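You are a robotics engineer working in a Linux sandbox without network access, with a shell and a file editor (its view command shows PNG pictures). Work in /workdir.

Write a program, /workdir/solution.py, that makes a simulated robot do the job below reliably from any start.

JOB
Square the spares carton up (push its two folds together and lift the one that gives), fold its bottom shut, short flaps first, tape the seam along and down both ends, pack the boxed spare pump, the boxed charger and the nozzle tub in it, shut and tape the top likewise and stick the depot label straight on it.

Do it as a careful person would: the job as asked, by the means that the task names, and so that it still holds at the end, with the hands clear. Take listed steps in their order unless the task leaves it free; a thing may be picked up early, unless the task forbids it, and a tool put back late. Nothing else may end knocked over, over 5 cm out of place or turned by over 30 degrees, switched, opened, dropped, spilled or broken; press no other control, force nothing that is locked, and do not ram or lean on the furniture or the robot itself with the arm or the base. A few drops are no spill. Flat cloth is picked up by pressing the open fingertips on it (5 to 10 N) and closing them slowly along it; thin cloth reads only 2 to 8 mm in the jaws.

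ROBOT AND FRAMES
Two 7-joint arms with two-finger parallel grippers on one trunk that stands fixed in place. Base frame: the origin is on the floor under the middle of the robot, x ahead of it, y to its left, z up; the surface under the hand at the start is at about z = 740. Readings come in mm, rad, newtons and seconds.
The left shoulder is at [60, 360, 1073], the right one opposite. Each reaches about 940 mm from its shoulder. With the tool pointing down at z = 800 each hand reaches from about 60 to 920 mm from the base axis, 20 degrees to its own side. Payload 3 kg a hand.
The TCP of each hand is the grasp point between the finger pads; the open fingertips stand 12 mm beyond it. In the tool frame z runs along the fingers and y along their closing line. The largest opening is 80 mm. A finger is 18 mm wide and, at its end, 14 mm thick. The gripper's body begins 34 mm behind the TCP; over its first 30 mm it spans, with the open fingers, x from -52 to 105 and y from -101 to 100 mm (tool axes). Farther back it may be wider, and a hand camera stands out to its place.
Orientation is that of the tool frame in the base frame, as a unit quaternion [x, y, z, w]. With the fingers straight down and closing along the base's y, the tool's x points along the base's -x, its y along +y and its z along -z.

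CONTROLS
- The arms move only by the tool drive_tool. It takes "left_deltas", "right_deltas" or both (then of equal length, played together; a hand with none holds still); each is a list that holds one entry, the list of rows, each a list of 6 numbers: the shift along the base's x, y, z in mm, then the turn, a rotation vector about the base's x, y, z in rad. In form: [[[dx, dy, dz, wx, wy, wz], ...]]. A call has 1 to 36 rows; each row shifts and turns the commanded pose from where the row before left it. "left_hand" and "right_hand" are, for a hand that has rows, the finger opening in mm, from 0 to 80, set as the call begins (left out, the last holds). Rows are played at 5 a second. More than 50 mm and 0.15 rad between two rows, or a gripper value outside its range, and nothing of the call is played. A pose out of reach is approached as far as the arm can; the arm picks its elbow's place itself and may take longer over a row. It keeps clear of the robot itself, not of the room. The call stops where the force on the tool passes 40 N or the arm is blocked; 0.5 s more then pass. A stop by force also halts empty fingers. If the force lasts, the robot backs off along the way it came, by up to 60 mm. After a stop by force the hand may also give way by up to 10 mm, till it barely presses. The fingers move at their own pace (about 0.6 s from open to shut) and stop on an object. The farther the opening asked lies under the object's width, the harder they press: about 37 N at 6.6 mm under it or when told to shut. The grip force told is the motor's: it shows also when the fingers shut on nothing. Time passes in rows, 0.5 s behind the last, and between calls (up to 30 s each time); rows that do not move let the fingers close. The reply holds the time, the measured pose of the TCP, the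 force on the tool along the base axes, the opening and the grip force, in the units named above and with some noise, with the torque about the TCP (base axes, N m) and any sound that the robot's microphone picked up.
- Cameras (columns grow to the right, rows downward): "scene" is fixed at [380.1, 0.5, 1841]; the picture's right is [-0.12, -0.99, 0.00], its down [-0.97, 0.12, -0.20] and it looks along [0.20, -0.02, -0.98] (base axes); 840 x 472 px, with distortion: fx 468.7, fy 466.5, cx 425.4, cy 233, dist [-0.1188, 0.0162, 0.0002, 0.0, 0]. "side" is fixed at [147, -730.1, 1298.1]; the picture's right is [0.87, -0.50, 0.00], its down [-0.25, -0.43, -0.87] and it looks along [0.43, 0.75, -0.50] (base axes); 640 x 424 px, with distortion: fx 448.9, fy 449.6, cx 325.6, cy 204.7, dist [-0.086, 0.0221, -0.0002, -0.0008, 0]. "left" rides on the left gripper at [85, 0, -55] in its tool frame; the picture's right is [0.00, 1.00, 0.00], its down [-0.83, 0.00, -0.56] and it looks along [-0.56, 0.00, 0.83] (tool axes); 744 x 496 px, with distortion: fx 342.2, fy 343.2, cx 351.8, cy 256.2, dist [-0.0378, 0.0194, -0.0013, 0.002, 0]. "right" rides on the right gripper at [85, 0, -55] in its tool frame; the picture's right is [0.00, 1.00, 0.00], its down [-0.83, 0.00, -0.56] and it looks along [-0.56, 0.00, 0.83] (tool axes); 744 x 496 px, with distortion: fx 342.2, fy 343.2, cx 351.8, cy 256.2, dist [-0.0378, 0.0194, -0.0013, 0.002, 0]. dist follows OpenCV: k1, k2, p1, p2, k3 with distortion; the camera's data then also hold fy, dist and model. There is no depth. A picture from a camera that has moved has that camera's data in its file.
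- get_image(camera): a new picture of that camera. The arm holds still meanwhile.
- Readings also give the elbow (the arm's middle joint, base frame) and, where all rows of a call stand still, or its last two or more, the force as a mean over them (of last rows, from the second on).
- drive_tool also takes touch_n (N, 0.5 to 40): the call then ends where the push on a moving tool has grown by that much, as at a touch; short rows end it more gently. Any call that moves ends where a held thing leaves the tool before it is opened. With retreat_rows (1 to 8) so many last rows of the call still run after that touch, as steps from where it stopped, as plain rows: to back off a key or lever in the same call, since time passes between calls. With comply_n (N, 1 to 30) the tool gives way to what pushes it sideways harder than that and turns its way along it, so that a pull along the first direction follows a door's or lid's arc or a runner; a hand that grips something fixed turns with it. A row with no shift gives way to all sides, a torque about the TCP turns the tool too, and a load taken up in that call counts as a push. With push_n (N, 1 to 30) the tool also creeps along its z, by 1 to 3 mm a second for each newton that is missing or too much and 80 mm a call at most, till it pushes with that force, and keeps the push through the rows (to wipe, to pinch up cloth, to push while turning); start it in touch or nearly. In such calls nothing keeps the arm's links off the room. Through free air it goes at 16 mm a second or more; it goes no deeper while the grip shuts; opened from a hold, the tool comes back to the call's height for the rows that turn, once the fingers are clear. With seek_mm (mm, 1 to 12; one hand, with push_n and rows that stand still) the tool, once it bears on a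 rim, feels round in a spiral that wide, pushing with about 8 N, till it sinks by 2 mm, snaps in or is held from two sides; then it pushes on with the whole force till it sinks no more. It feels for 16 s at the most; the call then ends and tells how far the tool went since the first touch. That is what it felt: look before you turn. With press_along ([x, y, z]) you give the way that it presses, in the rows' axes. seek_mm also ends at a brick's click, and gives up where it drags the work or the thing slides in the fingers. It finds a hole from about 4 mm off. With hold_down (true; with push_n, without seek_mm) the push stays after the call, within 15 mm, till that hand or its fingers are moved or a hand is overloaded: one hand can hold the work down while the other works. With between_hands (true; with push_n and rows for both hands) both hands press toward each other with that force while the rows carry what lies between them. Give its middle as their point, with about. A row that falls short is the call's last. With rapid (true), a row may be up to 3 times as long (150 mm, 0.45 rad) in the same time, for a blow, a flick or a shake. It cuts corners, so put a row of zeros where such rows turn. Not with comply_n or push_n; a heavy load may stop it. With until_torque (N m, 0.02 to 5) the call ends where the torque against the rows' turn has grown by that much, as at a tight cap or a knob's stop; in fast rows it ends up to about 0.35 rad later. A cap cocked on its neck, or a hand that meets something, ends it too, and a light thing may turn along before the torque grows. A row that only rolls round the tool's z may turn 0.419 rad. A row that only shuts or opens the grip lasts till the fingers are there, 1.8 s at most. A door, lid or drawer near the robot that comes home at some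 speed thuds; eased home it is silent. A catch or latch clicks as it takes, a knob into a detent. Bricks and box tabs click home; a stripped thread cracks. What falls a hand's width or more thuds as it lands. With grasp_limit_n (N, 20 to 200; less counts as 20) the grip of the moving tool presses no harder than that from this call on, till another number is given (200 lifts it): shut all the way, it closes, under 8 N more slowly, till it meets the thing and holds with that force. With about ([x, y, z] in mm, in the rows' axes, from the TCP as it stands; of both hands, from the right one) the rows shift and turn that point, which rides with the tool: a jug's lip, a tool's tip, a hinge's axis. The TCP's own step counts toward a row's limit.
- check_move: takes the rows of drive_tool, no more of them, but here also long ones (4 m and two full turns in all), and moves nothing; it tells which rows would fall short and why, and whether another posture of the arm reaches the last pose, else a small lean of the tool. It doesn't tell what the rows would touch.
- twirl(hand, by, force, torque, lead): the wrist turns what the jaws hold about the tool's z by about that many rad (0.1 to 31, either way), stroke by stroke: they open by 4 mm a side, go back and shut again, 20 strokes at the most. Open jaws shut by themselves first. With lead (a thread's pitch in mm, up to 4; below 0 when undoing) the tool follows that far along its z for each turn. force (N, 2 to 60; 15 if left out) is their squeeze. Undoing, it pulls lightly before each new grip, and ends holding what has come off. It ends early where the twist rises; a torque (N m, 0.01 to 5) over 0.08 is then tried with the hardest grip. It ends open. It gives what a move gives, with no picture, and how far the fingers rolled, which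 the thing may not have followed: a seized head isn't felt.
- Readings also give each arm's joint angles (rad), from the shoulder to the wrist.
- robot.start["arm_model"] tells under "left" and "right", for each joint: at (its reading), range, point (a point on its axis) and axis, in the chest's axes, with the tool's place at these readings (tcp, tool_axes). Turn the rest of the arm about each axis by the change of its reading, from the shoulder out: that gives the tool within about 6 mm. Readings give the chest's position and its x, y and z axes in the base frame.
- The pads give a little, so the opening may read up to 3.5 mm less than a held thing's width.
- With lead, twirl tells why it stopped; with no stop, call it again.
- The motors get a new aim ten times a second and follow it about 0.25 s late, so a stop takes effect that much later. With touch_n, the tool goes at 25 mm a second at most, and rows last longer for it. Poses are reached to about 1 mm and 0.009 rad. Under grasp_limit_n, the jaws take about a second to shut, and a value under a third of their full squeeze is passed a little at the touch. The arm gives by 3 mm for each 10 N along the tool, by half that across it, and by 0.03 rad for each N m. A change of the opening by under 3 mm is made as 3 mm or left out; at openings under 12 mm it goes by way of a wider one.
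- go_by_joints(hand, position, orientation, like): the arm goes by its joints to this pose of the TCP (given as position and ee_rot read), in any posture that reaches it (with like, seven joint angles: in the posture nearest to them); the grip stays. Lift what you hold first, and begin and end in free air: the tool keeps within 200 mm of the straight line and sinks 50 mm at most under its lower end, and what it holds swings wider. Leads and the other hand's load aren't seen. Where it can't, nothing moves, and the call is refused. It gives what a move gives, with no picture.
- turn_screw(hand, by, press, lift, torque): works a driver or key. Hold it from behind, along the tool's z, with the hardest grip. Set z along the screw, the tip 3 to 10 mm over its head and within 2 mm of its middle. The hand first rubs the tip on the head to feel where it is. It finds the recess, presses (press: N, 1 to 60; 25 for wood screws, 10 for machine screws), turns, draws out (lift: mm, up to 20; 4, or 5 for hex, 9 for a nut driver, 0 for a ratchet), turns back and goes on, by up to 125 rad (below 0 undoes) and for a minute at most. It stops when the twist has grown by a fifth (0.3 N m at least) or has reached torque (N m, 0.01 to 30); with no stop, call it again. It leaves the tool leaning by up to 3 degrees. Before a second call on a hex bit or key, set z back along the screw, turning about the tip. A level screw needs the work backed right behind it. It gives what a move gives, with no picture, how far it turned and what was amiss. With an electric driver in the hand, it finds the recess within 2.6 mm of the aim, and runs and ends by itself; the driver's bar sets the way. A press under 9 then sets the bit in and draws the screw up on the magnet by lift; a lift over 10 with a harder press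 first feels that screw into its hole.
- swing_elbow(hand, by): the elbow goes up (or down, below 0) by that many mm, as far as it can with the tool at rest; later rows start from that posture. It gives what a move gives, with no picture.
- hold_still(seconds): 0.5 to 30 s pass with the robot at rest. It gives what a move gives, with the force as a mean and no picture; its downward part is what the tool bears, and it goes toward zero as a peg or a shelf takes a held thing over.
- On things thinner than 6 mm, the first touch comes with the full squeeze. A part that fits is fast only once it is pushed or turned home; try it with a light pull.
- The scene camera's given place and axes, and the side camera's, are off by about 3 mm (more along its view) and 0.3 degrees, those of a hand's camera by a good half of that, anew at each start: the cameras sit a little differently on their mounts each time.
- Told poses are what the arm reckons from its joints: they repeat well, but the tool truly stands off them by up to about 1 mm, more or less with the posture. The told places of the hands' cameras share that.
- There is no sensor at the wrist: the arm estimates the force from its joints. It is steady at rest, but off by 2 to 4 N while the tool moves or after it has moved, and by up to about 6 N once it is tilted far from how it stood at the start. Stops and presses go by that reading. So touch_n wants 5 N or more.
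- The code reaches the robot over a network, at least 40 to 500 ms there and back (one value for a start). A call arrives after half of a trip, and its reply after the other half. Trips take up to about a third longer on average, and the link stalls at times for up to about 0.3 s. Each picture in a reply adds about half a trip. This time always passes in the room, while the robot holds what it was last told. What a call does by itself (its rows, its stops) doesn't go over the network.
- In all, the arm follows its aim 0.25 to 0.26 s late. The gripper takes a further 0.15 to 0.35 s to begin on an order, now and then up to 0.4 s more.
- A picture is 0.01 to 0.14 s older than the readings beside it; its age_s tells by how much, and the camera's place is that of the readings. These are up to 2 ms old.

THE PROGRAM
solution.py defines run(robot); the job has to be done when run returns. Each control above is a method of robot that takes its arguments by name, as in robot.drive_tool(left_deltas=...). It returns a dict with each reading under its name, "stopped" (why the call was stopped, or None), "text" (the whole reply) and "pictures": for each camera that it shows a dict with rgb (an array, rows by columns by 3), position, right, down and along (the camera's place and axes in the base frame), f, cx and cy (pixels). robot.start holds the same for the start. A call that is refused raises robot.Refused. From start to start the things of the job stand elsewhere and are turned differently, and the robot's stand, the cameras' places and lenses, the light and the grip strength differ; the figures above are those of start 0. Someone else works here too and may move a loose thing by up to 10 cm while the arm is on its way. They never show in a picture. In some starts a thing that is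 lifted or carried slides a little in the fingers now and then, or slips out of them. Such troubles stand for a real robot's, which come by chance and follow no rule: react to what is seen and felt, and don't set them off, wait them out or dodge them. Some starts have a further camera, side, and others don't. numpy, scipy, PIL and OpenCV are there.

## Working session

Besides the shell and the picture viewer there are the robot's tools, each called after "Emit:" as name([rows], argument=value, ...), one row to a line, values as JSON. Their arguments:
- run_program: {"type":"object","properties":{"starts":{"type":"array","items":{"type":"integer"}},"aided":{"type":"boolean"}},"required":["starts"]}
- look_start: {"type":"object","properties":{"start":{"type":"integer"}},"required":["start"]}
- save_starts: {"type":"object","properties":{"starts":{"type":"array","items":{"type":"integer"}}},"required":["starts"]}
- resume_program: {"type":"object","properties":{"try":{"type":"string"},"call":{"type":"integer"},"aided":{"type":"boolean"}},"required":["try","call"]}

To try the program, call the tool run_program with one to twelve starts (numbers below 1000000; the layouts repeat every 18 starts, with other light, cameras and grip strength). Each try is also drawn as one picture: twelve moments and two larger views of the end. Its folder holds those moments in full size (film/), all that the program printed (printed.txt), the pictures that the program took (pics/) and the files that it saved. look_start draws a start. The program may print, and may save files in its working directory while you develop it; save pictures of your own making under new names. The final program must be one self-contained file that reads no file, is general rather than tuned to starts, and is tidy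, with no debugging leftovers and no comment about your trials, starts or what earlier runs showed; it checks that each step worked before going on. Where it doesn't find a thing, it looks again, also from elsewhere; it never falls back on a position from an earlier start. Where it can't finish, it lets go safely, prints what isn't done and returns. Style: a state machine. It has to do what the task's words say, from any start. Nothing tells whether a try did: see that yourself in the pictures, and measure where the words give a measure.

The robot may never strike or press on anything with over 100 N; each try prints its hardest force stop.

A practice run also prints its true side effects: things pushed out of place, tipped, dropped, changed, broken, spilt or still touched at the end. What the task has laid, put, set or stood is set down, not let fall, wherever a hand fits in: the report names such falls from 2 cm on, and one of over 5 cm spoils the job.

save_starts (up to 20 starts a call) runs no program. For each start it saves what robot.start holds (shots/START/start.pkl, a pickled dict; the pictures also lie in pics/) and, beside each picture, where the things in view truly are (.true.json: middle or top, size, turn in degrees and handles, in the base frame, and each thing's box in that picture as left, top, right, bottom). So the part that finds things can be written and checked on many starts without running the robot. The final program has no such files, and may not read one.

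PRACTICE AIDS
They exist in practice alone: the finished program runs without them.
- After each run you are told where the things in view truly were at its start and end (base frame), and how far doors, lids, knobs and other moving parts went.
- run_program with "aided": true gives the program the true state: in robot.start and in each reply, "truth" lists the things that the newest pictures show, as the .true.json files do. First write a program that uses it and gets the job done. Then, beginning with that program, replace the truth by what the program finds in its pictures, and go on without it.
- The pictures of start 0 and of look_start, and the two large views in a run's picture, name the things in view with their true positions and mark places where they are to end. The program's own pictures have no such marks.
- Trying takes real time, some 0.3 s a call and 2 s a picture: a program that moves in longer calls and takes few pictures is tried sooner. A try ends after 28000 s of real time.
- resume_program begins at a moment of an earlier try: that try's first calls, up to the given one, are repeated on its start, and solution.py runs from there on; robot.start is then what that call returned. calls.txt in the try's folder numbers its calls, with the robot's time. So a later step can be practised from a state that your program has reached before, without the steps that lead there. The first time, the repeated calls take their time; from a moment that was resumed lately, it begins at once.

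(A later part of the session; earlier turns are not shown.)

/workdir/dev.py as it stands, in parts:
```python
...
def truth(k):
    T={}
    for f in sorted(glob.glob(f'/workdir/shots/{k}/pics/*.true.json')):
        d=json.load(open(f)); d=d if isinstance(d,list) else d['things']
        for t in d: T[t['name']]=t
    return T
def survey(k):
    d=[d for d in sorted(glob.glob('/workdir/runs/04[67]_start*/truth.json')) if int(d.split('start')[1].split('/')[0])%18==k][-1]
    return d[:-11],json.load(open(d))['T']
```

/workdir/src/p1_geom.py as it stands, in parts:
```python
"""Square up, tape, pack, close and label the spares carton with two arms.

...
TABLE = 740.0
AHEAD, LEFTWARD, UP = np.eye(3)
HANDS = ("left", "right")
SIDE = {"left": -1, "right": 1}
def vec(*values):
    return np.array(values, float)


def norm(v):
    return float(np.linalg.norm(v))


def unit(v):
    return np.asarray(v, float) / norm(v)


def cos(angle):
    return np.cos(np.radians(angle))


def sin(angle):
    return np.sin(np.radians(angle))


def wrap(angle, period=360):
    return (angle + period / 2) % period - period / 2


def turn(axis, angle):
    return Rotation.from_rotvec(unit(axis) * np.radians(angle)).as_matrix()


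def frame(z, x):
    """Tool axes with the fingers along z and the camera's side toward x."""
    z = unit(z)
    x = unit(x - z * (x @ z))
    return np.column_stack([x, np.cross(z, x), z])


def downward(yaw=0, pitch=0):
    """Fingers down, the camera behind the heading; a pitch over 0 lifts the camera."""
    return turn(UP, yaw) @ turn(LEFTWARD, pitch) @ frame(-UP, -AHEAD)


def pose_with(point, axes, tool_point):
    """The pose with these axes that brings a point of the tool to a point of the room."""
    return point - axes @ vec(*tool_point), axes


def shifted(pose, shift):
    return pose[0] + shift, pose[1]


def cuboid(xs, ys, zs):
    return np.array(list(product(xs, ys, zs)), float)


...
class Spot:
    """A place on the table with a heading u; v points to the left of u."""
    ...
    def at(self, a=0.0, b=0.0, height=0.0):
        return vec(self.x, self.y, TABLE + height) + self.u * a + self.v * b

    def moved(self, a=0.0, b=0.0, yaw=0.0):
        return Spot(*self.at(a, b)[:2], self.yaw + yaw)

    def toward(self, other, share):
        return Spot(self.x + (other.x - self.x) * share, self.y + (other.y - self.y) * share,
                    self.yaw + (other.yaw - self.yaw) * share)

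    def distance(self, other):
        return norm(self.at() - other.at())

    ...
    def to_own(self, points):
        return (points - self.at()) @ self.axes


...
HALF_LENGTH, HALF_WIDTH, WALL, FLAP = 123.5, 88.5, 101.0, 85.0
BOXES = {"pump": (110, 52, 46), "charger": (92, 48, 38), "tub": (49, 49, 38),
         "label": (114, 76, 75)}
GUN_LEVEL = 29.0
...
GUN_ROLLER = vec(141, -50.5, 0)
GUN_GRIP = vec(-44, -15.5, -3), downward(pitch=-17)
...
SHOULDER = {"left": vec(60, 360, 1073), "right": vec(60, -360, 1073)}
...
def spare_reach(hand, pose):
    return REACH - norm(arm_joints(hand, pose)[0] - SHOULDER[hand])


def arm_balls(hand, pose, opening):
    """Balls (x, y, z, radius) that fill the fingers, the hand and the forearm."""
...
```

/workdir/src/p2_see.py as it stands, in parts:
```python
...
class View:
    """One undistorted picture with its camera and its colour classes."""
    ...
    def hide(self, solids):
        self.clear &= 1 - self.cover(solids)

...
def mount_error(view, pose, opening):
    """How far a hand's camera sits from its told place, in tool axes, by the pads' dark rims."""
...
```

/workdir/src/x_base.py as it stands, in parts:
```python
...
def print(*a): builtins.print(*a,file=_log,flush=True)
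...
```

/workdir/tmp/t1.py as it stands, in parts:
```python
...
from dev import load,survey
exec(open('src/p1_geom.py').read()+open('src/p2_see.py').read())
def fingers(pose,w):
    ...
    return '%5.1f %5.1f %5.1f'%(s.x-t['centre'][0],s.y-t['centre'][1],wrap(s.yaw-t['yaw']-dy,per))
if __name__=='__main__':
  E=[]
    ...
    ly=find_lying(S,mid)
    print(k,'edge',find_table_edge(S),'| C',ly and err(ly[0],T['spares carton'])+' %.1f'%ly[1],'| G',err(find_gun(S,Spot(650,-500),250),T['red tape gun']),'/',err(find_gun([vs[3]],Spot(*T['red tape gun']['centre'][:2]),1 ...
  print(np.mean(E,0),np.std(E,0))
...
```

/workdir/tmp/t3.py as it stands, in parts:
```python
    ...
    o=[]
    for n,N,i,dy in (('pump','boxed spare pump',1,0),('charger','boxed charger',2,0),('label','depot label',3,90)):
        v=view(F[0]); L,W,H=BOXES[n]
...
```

```bash
cd /workdir && cat > src/p3_arms.py <<'E'
# ---------------------------------------------------------------- moving

class Trouble(Exception):
    """A step did not go as it should."""


class Arms:
    """Drives the hands to absolute poses and keeps the latest readings."""

    def __init__(self, robot):
        self.robot = robot
        self.reply = robot.start
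        self.heard = ""
        self.mount = {}
        self.aim = {}
        self.settle(*HANDS)

    def pose(self, hand):
        return (vec(*self.reply[hand + "_position"]),
                Rotation.from_quat(self.reply[hand + "_ee_rot"]).as_matrix())

    def force(self, hand):
        return vec(*self.reply[hand + "_contact_force"])

    def width(self, hand):
        return self.reply[hand + "_gripper_width"]

    def settle(self, *hands):
        """Take the measured poses for the commanded ones."""
        self.aim.update({hand: self.pose(hand) for hand in hands})

    def call(self, control, **arguments):
        try:
            self.reply = getattr(self.robot, control)(**arguments)
        except self.robot.Refused as refusal:
            raise Trouble(f"{control} was refused: {refusal}") from refusal
        self.heard += "".join(line for line in self.reply["text"].splitlines() if "heard" in line)
        if self.reply["stopped"]:
            self.settle(*HANDS)
            raise Trouble(self.reply["stopped"])

    def move(self, left=None, right=None, step=35, swing=0.08, **options):
        """Take the hands together to a pose, or through lists of poses."""
        paths = {hand: path if isinstance(path, list) else [path]
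                 for hand, path in zip(HANDS, (left, right)) if path is not None}
        rows = {hand: [] for hand in paths}
        for index in range(max(map(len, paths.values()))):
            legs = {}
            for hand, path in paths.items():
                start, self.aim[hand] = self.aim[hand], path[min(index, len(path) - 1)]
                legs[hand] = np.r_[self.aim[hand][0] - start[0],
                                   Rotation.from_matrix(self.aim[hand][1] @ start[1].T).as_rotvec()]
            count = 1 + int(max(max(norm(leg[:3]) / step, norm(leg[3:]) / swing)
                                for leg in legs.values()))
            for hand, leg in legs.items():
                rows[hand] += [(leg / count).tolist()] * count
        for first in range(0, max(map(len, rows.values())), 36):
            self.call("drive_tool", **options,
                      **{hand + "_deltas": [rows[hand][first:first + 36]] for hand in paths})
        for hand in paths:
            (place, axes), aim = self.pose(hand), self.aim[hand]
            if (norm(place - aim[0]) > 7 + 0.6 * norm(self.force(hand))
                    or Rotation.from_matrix(axes @ aim[1].T).magnitude() > 0.17):
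                self.settle(hand)
                raise Trouble(f"the {hand} hand fell short by {norm(place - aim[0]):.0f} mm")

    def move_both(self, pairs, **options):
        self.move(*map(list, zip(*pairs)), **options)

    def move_one(self, hand, path, opening=None, **options):
        if opening is not None:
            options[hand + "_hand"] = float(opening)
        self.move(**{hand: path}, **options)

    def grip(self, hand, opening, limit=200):
        """Set the fingers and give the opening that they come to."""
        self.move_one(hand, self.aim[hand], opening, grasp_limit_n=limit)
        self.pause()
        return self.width(hand)

    def pause(self):
        self.call("hold_still", seconds=0.5)

    def travel(self, hand, pose, posture):
        """Go by the joints, through free air, to a pose in the posture nearest to this one."""
        self.call("go_by_joints", hand=hand, position=pose[0].tolist(), like=list(posture),
                  orientation=Rotation.from_matrix(pose[1]).as_quat().tolist())
        self.aim[hand] = pose

    def look(self, hand):
        """A view from a hand's camera, with its own fingers and the other arm blanked out."""
        view = View(self.robot.get_image(camera=hand)["pictures"][hand])
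        place, axes = self.pose(hand)
        if hand not in self.mount:
            self.mount[hand] = mount_error(view, (place, axes), self.width(hand))
        view.place += axes @ self.mount[hand]
        for s in (-1, 1):
            tip, knee, root = (cuboid((-x, x), s * (self.width(hand) / 2 + vec(*ys)), (z,))
                               for x, ys, z in ((11, (-1, 16), 13), (11, (-1, 24), -12),
                                                (16, (8, 50), -40)))
            view.hide([place + np.vstack(part) @ axes.T for part in ((tip, knee), (knee, root))])
        other = HANDS[hand == "left"]
        cube = cuboid(*[(-1, 1)] * 3)
        view.hide([ball[:3] + ball[3] * cube
                   for ball in arm_balls(other, self.pose(other), self.width(other))])
        return view


E
cat > src/p4_plan.py <<'E'
# ---------------------------------------------------------------- poses of the hands

POSTURE_DOWN = (0.1, 0.0, 0.0, 2.1, 0.0, 1.0, 0.1)
POSTURE_FLIPPED = (0.2, 0.6, 0.0, 1.2, 0.0, 0.8, -3.0)
POSTURE_AT_END = {"left": (-0.16, 0.2, 0.45, 2.24, 1.6, 1.1, 0.6),
                  "right": (-0.02, 0.2, -0.13, 2.3, 1.35, 1.45, 0.5)}
POSTURE_OVER_GUN = (0.0, 0.17, -0.19, 2.25, 0.06, 0.43, 0.0)
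POSTURE_TAPING = (0.3, -0.3, -0.2, 2.6, -2.3, 0.6, -0.9)

TALL_RIM, LOW_RIM = FLAP + WALL, WALL + 1


def survey_pose(x, y):
    return pose_with(vec(x, y, TABLE + 510), downward(pitch=25), (85, 0, -55))


def top_pose(hand, spot, a, height, lean=0, b=0, corner=0):
    """Fingertips down at a point, the camera outward; a lean over 0 tips the hand outward."""
    out = SIDE[hand] * spot.u
    return pose_with(spot.at(a, b, height), frame(-UP * cos(lean) - out * sin(lean), out),
                     (corner, 0, 12))


def fold_poses(spot, gap, height, lift=0):
    """The hands at the two folds of the flat carton."""
    return (top_pose("left", spot, -121 - gap, height, corner=-9),
            top_pose("right", spot, 292 + gap, height + 1 + lift, lean=-12, corner=-9))


def backstop_pose(spot, shear, gap=0, height=2):
    """The left hand behind the left fold, giving room to the wall that rises there."""
    wall = -120 + (52 * cos(shear) - 3.5) / sin(shear)
    return top_pose("left", spot, min(-129, wall - 52) - gap, height)


def straddle_pose(spot, shear, out=0, up=0):
    """The right hand with its open fingers on both walls of the rising fold."""
    axes = frame(-UP * cos(15) - spot.u * sin(15), -spot.v)
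    return pose_with(spot.at(117 + 170 * cos(shear) + out, 0, 170 * sin(shear) - 13.7 + up),
                     axes, (0, -40, 12))


def end_pose(hand, spot, out, height, b=0, lean=17):
    """Fingers pointing at the carton from this hand's end, the lower edge of their tips given."""
    s = SIDE[hand]
    return pose_with(spot.at(s * out, b, height),
                     frame(-s * spot.u * cos(lean) - UP * sin(lean), UP), (-9, 0, 12))


def clamp_poses(spot, height, roll, half, lean):
    """Both hands' fingertips half a span from a point, rolled about the line between them."""
    side, edge = UP * cos(roll) + spot.v * sin(roll), 9 * np.sign(lean)
    return tuple(pose_with(spot.at(s * half, 0, height) + side * edge,
                           frame(-s * spot.u * cos(lean) - side * sin(lean), side), (edge, 0, 12))
                 for s in (-1, 1))


def sheared_clamp(spot, shear, gap, rise=0):
    """Both hands at the end walls of the lying carton."""
    slope = cos(shear) / sin(shear)
    return clamp_poses(spot.moved(131 * cos(shear) + 6.5 * slope, -4), 3 + 131 * sin(shear) + rise,
                       -45, 120 + 3.5 / sin(shear) + 25.5 * slope + gap, 14)


def stood_clamp(spot, gap, rise=0):
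    """The same hold once the carton stands bottom up."""
    return clamp_poses(spot.moved(0, 45.5), 139.5 + rise, 45, HALF_LENGTH + gap, 14)


def turning_clamp(spot, height, roll, gap):
    return clamp_poses(spot, height, roll, HALF_LENGTH + gap, 14 * cos(roll))


def gun_grasp(spot):
    return spot.at(*GUN_GRIP[0]) + UP * GUN_LEVEL, spot.axes @ GUN_GRIP[1]


def gun_axes(spot, slant):
    """The gun on edge over the seam: level at a slant of 90 and nose down at 180."""
    return np.column_stack([UP * cos(slant) + spot.u * sin(slant),
                            UP * sin(slant) - spot.u * cos(slant), -spot.v])


def taping_pose(spot, a, height, slant, grip=GUN_GRIP):
    """The right hand's pose that has the middle of the gun's roller at this point."""
    axes = gun_axes(spot, slant)
    return spot.at(a, 0, height) + axes @ (grip[0] - GUN_ROLLER), axes @ grip[1]


def pinch_pose(spot, a, height, dip, b=0):
    """Fingers dipping along the spot's heading, one above the other."""
    return spot.at(a, b, height), frame(spot.u * cos(dip) - UP * sin(dip), spot.v)


# ---------------------------------------------------------------- finding room

@dataclass(frozen=True)
class Block:
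    """An upright block on the table, grown sideways by a radius."""
    spot: Spot
    half_length: float
    half_width: float
    height: float
    radius: float = 0.0

    def gap(self, balls):
        own = self.spot.to_own(balls[:, :3])
        beyond = abs(own[:, :2]) - (self.half_length, self.half_width)
        aside = (np.linalg.norm(np.maximum(beyond, 0), axis=1)
                 + np.minimum(beyond.max(axis=1), 0) - self.radius)
        above = own[:, 2] - self.height
        outside = np.hypot(np.maximum(aside, 0), np.maximum(above, 0))
        return float((outside + np.minimum(np.maximum(aside, above), 0) - balls[:, 3]).min())

    def foot(self):
        """Balls along the block's foot line."""
        ring = [(a, b) for t in np.linspace(-1, 1, 9) for s in (-1, 1) for a, b in ((t, s), (s, t))]
        return np.array([(*self.spot.at(a * self.half_length, b * self.half_width), self.radius)
                         for a, b in ring])


def blocks_of(things, without=()):
    blocks = []
    for name, spot in things.items():
        if name in without:
            continue
        if name == "gun":
            blocks += [Block(spot.moved(-89, -15.5), 65, 11, 45),
                       Block(spot.moved(35, 10), 0, 0, 58, 55),
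                       Block(spot.moved(105, -32, -27), 42, 0, 55, 16)]
        elif name == "tub":
            blocks.append(Block(spot, 0, 0, BOXES[name][2], BOXES[name][0] / 2))
        else:
            length, width, height = BOXES[name]
            blocks.append(Block(spot, length / 2, width / 2, height))
        if name == "label":
            blocks.append(Block(spot.moved(26), 59, 60, 76))
    return blocks


def flat_block(spot):
    return Block(spot.moved(85), 206, 136, 14)


def standing_block(spot, height):
    return Block(spot, HALF_LENGTH, HALF_WIDTH, height)


def leeway(blocks, hand, pose, opening):
    """The lesser of an arm's gap to the blocks and its spare reach."""
    balls = arm_balls(hand, pose, opening)
    return min([block.gap(balls) for block in blocks] + [spare_reach(hand, pose)])


def pair_leeways(blocks, pairs, opening):
    return [leeway(blocks, hand, pose, opening) for pair in pairs for hand, pose in zip(HANDS, pair)]


def crowding(gaps, wanted=15):
    """A cost that grows as gaps shrink under the wanted size."""
    return float((np.maximum(wanted - np.array(gaps), 0) ** 2).sum())


def feet_of(blocks):
    return np.vstack([block.foot() for block in blocks])


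def spots_around(x, y, xs, ys):
    return [Spot(x + dx, y + dy, -90) for dx in xs for dy in ys]


def work_x(edge):
    return max(edge + 112, 535)


def plan_flat(things, edge, start):
    """A path for the flat carton to a spot square to the robot, with room at both folds."""
    blocks = blocks_of(things)
    feet = feet_of(blocks)

    def flat_gap(spot):
        return replace(flat_block(spot), height=500).gap(feet)

    def goal_cost(spot):
        pairs = [fold_poses(spot, 12, 2), sheared_clamp(spot, 55, 20), sheared_clamp(spot, 90, 0),
                 (backstop_pose(spot, 90, 5), straddle_pose(spot, 10, 15, 6))]
        return (crowding(pair_leeways(blocks, pairs, 50) + [flat_gap(spot) - 10])
                + 0.3 * abs(spot.x - work_x(edge) - 10) + 0.1 * abs(spot.y + 110))

    goal = min(spots_around(edge, -110, range(100, 201, 20), range(-140, 141, 10)), key=goal_cost)

    def path(via):
        return [a.toward(b, k / 8) for a, b in ((start, via), (via, goal)) for k in range(1, 9)]

    def path_cost(via):
        return (crowding([flat_gap(spot) for spot in path(via)])
                + 0.1 * (start.distance(via) + via.distance(goal)))

    vias = [Spot(x, (start.y + goal.y) / 2 + dy, start.toward(goal, share).yaw)
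            for x in np.arange(edge + 90, max(start.x, goal.x) + 1, 15)
            for dy in range(-60, 61, 15) for share in (0.5, 0.25, 0.75, 0, 1)]
    return path(min(vias, key=path_cost))


def plan_standing(things, edge, rim):
    """Where the carton is to stand, bottom up or upright, with room for the work on it."""
    blocks = blocks_of(things)
    feet = feet_of(blocks)

    def cost(spot):
        carton = standing_block(spot, rim + 40)
        if rim == TALL_RIM:
            pairs = [hold for gap in (-7, 18) for hold in (
                stood_clamp(spot, gap), turning_clamp(spot, 111, -180, gap))]
        else:
            pairs = [turning_clamp(spot, 76, 0, gap) for gap in (-7, 18)]
        pairs.append((top_pose("left", spot, 50, rim + 100, lean=8),
                      taping_pose(spot, -140, rim - 58, 118)))
        gaps = pair_leeways(blocks, pairs, 60) + [
            carton.gap(feet) - 15, leeway([carton], "right", gun_grasp(things["gun"]), 50) - 30]
        return crowding(gaps) + 0.5 * abs(spot.x - work_x(edge)) + 0.2 * abs(spot.y + 130)

    return min(spots_around(edge, -130, range(107, 190, 15), range(-130, 131, 10)), key=cost)


def item_grasp(name, spot, along=0, rise=0):
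    return spot.at(along, 0, BOXES[name][2] - 6 + rise), downward(spot.yaw, 8)


def plan_grasp(name, spot, blocks):
    """The best way to take an item from above: (leeway, hand, heading spot, along, rise)."""
    ways = []
    for hand in HANDS:
        s = SIDE[hand]
        yaws = range(0, 360, 20) if name == "tub" else (spot.yaw, spot.yaw + 180)
        for yaw in yaws:
            yaw = wrap(yaw - 60 * s) + 60 * s
            if abs(yaw - 60 * s) > 135:
                continue
            heading = replace(spot, yaw=yaw)
            for along, rise in product((0,) if name == "tub" else (0, 8, 16, -6), (0, 5)):
                pose = item_grasp(name, heading, along, rise)
                gap = min(leeway(blocks, hand, pose, 76), spare_reach(hand, shifted(pose, UP * 90)))
                cost = (crowding([gap], 22) + 0.05 * abs(yaw) + abs(along) + 4 * rise
                        + 30 * (s * (spot.y + 60) > 0))
                ways.append((cost, (gap, hand, heading, along, rise)))
    return min(ways, key=lambda way: way[0])[1]


def plan_far_grasp(spot, blocks):
    """The best way to take the tub with the arm stretched out: (hand, pose)."""
    ways = []
    for hand, tilt, slew, roll, short in product(HANDS, (20, 32, 45), (0, -10, 10, -25, 25),
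                                                 (0, -12, 12), (0, 6, 11)):
        out = turn(UP, slew) @ unit((spot.at() - SHOULDER[hand]) * (1, 1, 0))
        pose = (spot.at(height=28) - out * short,
                turn(out, roll) @ frame(out * sin(tilt) - UP * cos(tilt), out))
        gaps = [leeway(blocks, hand, pose, 72), spare_reach(hand, pose)]
        ways.append((crowding(gaps) + 0.2 * (tilt + abs(slew)) + 2 * abs(roll) + 2 * short,
                     (hand, pose)))
    return min(ways, key=lambda way: way[0])[1]


E
cat > tmp/t4.py <<'E'
import sys,time,glob; sys.path.insert(0,'/workdir')
from dev import load,survey
exec(''.join(open('src/'+f).read() for f in('p1_geom.py','p4_plan.py')))
EDGE=[368,368,418,418,368,418,368,418,418,368,418,418,418,418,368,468,418,418]
def layout(k):
    T=survey(k)[1]; S=lambda n,dy=0:Spot(*T[n]['centre'][:2],T[n]['yaw']+dy)
    return dict(gun=S('red tape gun'),tub=S('nozzle tub'),pump=S('boxed spare pump'),charger=S('boxed charger'),label=S('depot label',90)),EDGE[k],S('spares carton')
if __name__=='__main__':
  I=lambda L:' '.join('%d'%min(a,99) for a in L)
  for k in range(18):
    th,e,c=layout(k); t=time.time(); B=blocks_of(th); F=feet_of(B)
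    p=plan_flat(th,e,c); g=p[-1]; t1=time.time()-t
    A=plan_standing(th,e,TALL_RIM); Bs=plan_standing(th,e,LOW_RIM)
    o='%2d flat %d %d path %d hands %d'%(k,g.x-e,g.y,min(replace(flat_block(s),height=500).gap(F) for s in p),min(pair_leeways(B,[fold_poses(g, 12, 2), sheared_clamp(g, 55, 20), sheared_clamp(g, 90, 0),(backstop_pose(g, 90, 5), straddle_pose(g, 10, 15, 6))],50)))
    for s,rim,prs in ((A,TALL_RIM,[stood_clamp(A,18),turning_clamp(A,111,-180,18)]),(Bs,LOW_RIM,[turning_clamp(Bs,76,0,18)])):
        o+=' | %d %d: '%(s.x,s.y)+I(pair_leeways(B,prs+[(top_pose("left", s, 50, rim + 100, lean=8),taping_pose(s, -140, rim - 58, 118))],60))+' gun %d'%leeway([standing_block(s,rim+40)],'right',gun_grasp(th['gun']),50)
    done=[]
    for n in ('pump','charger','tub'):
        done.append(n); gap,h,sp,al,ri=plan_grasp(n,th[n],blocks_of(th,done)+[standing_block(Bs,187)])
        o+=' |%d %s %d %d %d'%(gap,h[0],sp.yaw,al,ri)
    h,ps=plan_far_grasp(th['tub'],blocks_of(th,['tub'])); o+=' far %s %d %d'%(h[0],leeway(blocks_of(th,['tub']),h,ps,72),spare_reach(h,ps))
    print(o,'%.0f/%.0fs'%(t1,time.time()-t))
  th=layout(16)[0]
  for y in(-191,-102): print(leeway([standing_block(Spot(535,y,-90),226)],'right',gun_grasp(th['gun']),50))
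E
python3 tmp/t4.py
```

```text
 0 flat 100 -80 path 20 hands 10 | 535 -140: 55 20 22 43 70 99 gun 104 | 535 -130: 17 23 94 37 gun 114 |49 l 20 0 0 |74 l 66 0 0 |32 r 0 0 0 far r 77 138 2/5s
 1 flat 100 -200 path 11 hands 10 | 505 -210: 39 35 19 85 37 99 gun 185 | 520 -180: 14 60 66 32 gun 215 |78 l -61 0 0 |25 l -126 0 0 |22 r -60 0 0 far r 19 85 2/5s
 2 flat 100 -110 path 21 hands 10 | 540 -180: 70 26 20 61 38 99 gun 128 | 540 -160: 15 34 68 46 gun 148 |46 l 52 0 0 |61 l -70 0 0 |17 r 160 0 0 far r 56 56 2/5s
 3 flat 140 -120 path 24 hands 11 | 540 -150: 16 42 19 96 60 99 gun 178 | 540 -130: 16 76 90 40 gun 178 |58 l 38 0 0 |15 l 39 16 0 |-4 r 180 0 5 far r 27 27 2/5s
 4 flat 160 -160 path 34 hands 12 | 535 -190: 40 50 15 69 34 99 gun 160 | 535 -180: 19 42 57 32 gun 170 |26 l -57 0 0 |79 l 22 0 0 |20 r -20 0 0 far l 38 66 2/5s
 5 flat 100 -180 path 43 hands 15 | 525 -230: 34 50 14 98 10 99 gun 169 | 540 -220: 15 67 23 47 gun 169 |27 l -11 0 0 |125 l -2 0 0 |22 r 60 0 0 far r 92 92 2/5s
 6 flat 180 -220 path 15 hands 13 | 475 -260: 53 45 10 59 14 99 gun 120 | 490 -260: 17 26 20 32 gun 125 |52 l -11 0 0 |60 l -20 0 0 |46 r 0 0 0 far r 98 129 2/5s
 7 flat 100 -170 path 15 hands 8 | 600 -150: 35 56 15 62 20 99 gun 207 | 525 -230: 15 35 24 41 gun 127 |69 l 69 0 0 |43 l -30 0 0 |22 r 100 0 0 far r 77 77 2/5s
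 8 flat 160 -170 path 29 hands 14 | 600 -130: 36 71 32 78 33 99 gun 220 | 540 -220: 17 34 23 31 gun 135 |74 l -46 0 0 |16 l -61 -6 0 |19 r 140 0 0 far r 47 68 2/5s
 9 flat 180 -160 path 48 hands 14 | 535 -160: 24 68 13 82 56 99 gun 199 | 535 -130: 20 60 94 42 gun 229 |35 l -84 0 0 |19 l -152 16 0 |24 r 180 0 0 far r 55 55 2/5s
10 flat 120 -140 path 15 hands 16 | 540 -190: 21 29 44 67 31 99 gun 176 | 525 -170: 15 45 71 80 gun 196 |16 l -80 16 0 |64 l 9 0 0 |26 r 160 0 0 far r 59 59 2/5s
11 flat 100 -170 path 15 hands 10 | 525 -230: 70 30 11 59 10 99 gun 83 | 540 -220: 17 27 23 40 gun 93 |31 l 12 0 0 |141 l -66 0 0 |21 r 120 0 0 far r 70 70 2/5s
12 flat 100 -200 path 6 hands 10 | 525 -230: 67 48 7 52 10 99 gun 86 | 540 -230: 15 24 15 31 gun 83 |48 l -53 0 0 |6 l -82 -6 5 |20 r 180 0 0 far r 51 51 2/5s
13 flat 180 -120 path 25 hands 12 | 540 -130: 53 55 28 83 74 99 gun 190 | 540 -130: 26 50 90 67 gun 190 |23 l -88 0 0 |3 l -139 16 5 |8 r 180 0 0 far r 38 41 2/5s
14 flat 120 -220 path 24 hands 15 | 520 -230: 17 41 16 64 13 99 gun 175 | 520 -170: 18 47 74 33 gun 238 |75 l 6 0 0 |17 l -82 -6 0 |24 r -60 0 0 far r 89 89 2/5s
15 flat 120 -120 path 26 hands 0 | 575 -200: 67 21 3 60 1 99 gun 154 | 575 -200: 17 30 15 31 gun 154 |72 l -20 0 0 |-13 l -113 16 0 |-59 l -180 0 5 far r 3 3 2/4s
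16 flat 120 -60 path 21 hands 16 | 540 -130: 42 43 27 49 74 99 gun 114 | 540 -130: 22 23 90 62 gun 114 |24 l -1 0 0 |80 l 55 0 0 |22 r 120 0 0 far r 72 72 2/5s
17 flat 100 -170 path 25 hands 10 | 525 -230: 77 34 8 83 10 99 gun 159 | 540 -220: 17 51 23 31 gun 161 |56 l -56 0 0 |50 l 66 0 0 |-71 r 180 0 5 far r 4 4 2/5s
55.111912064248074
143.29678790682732
```

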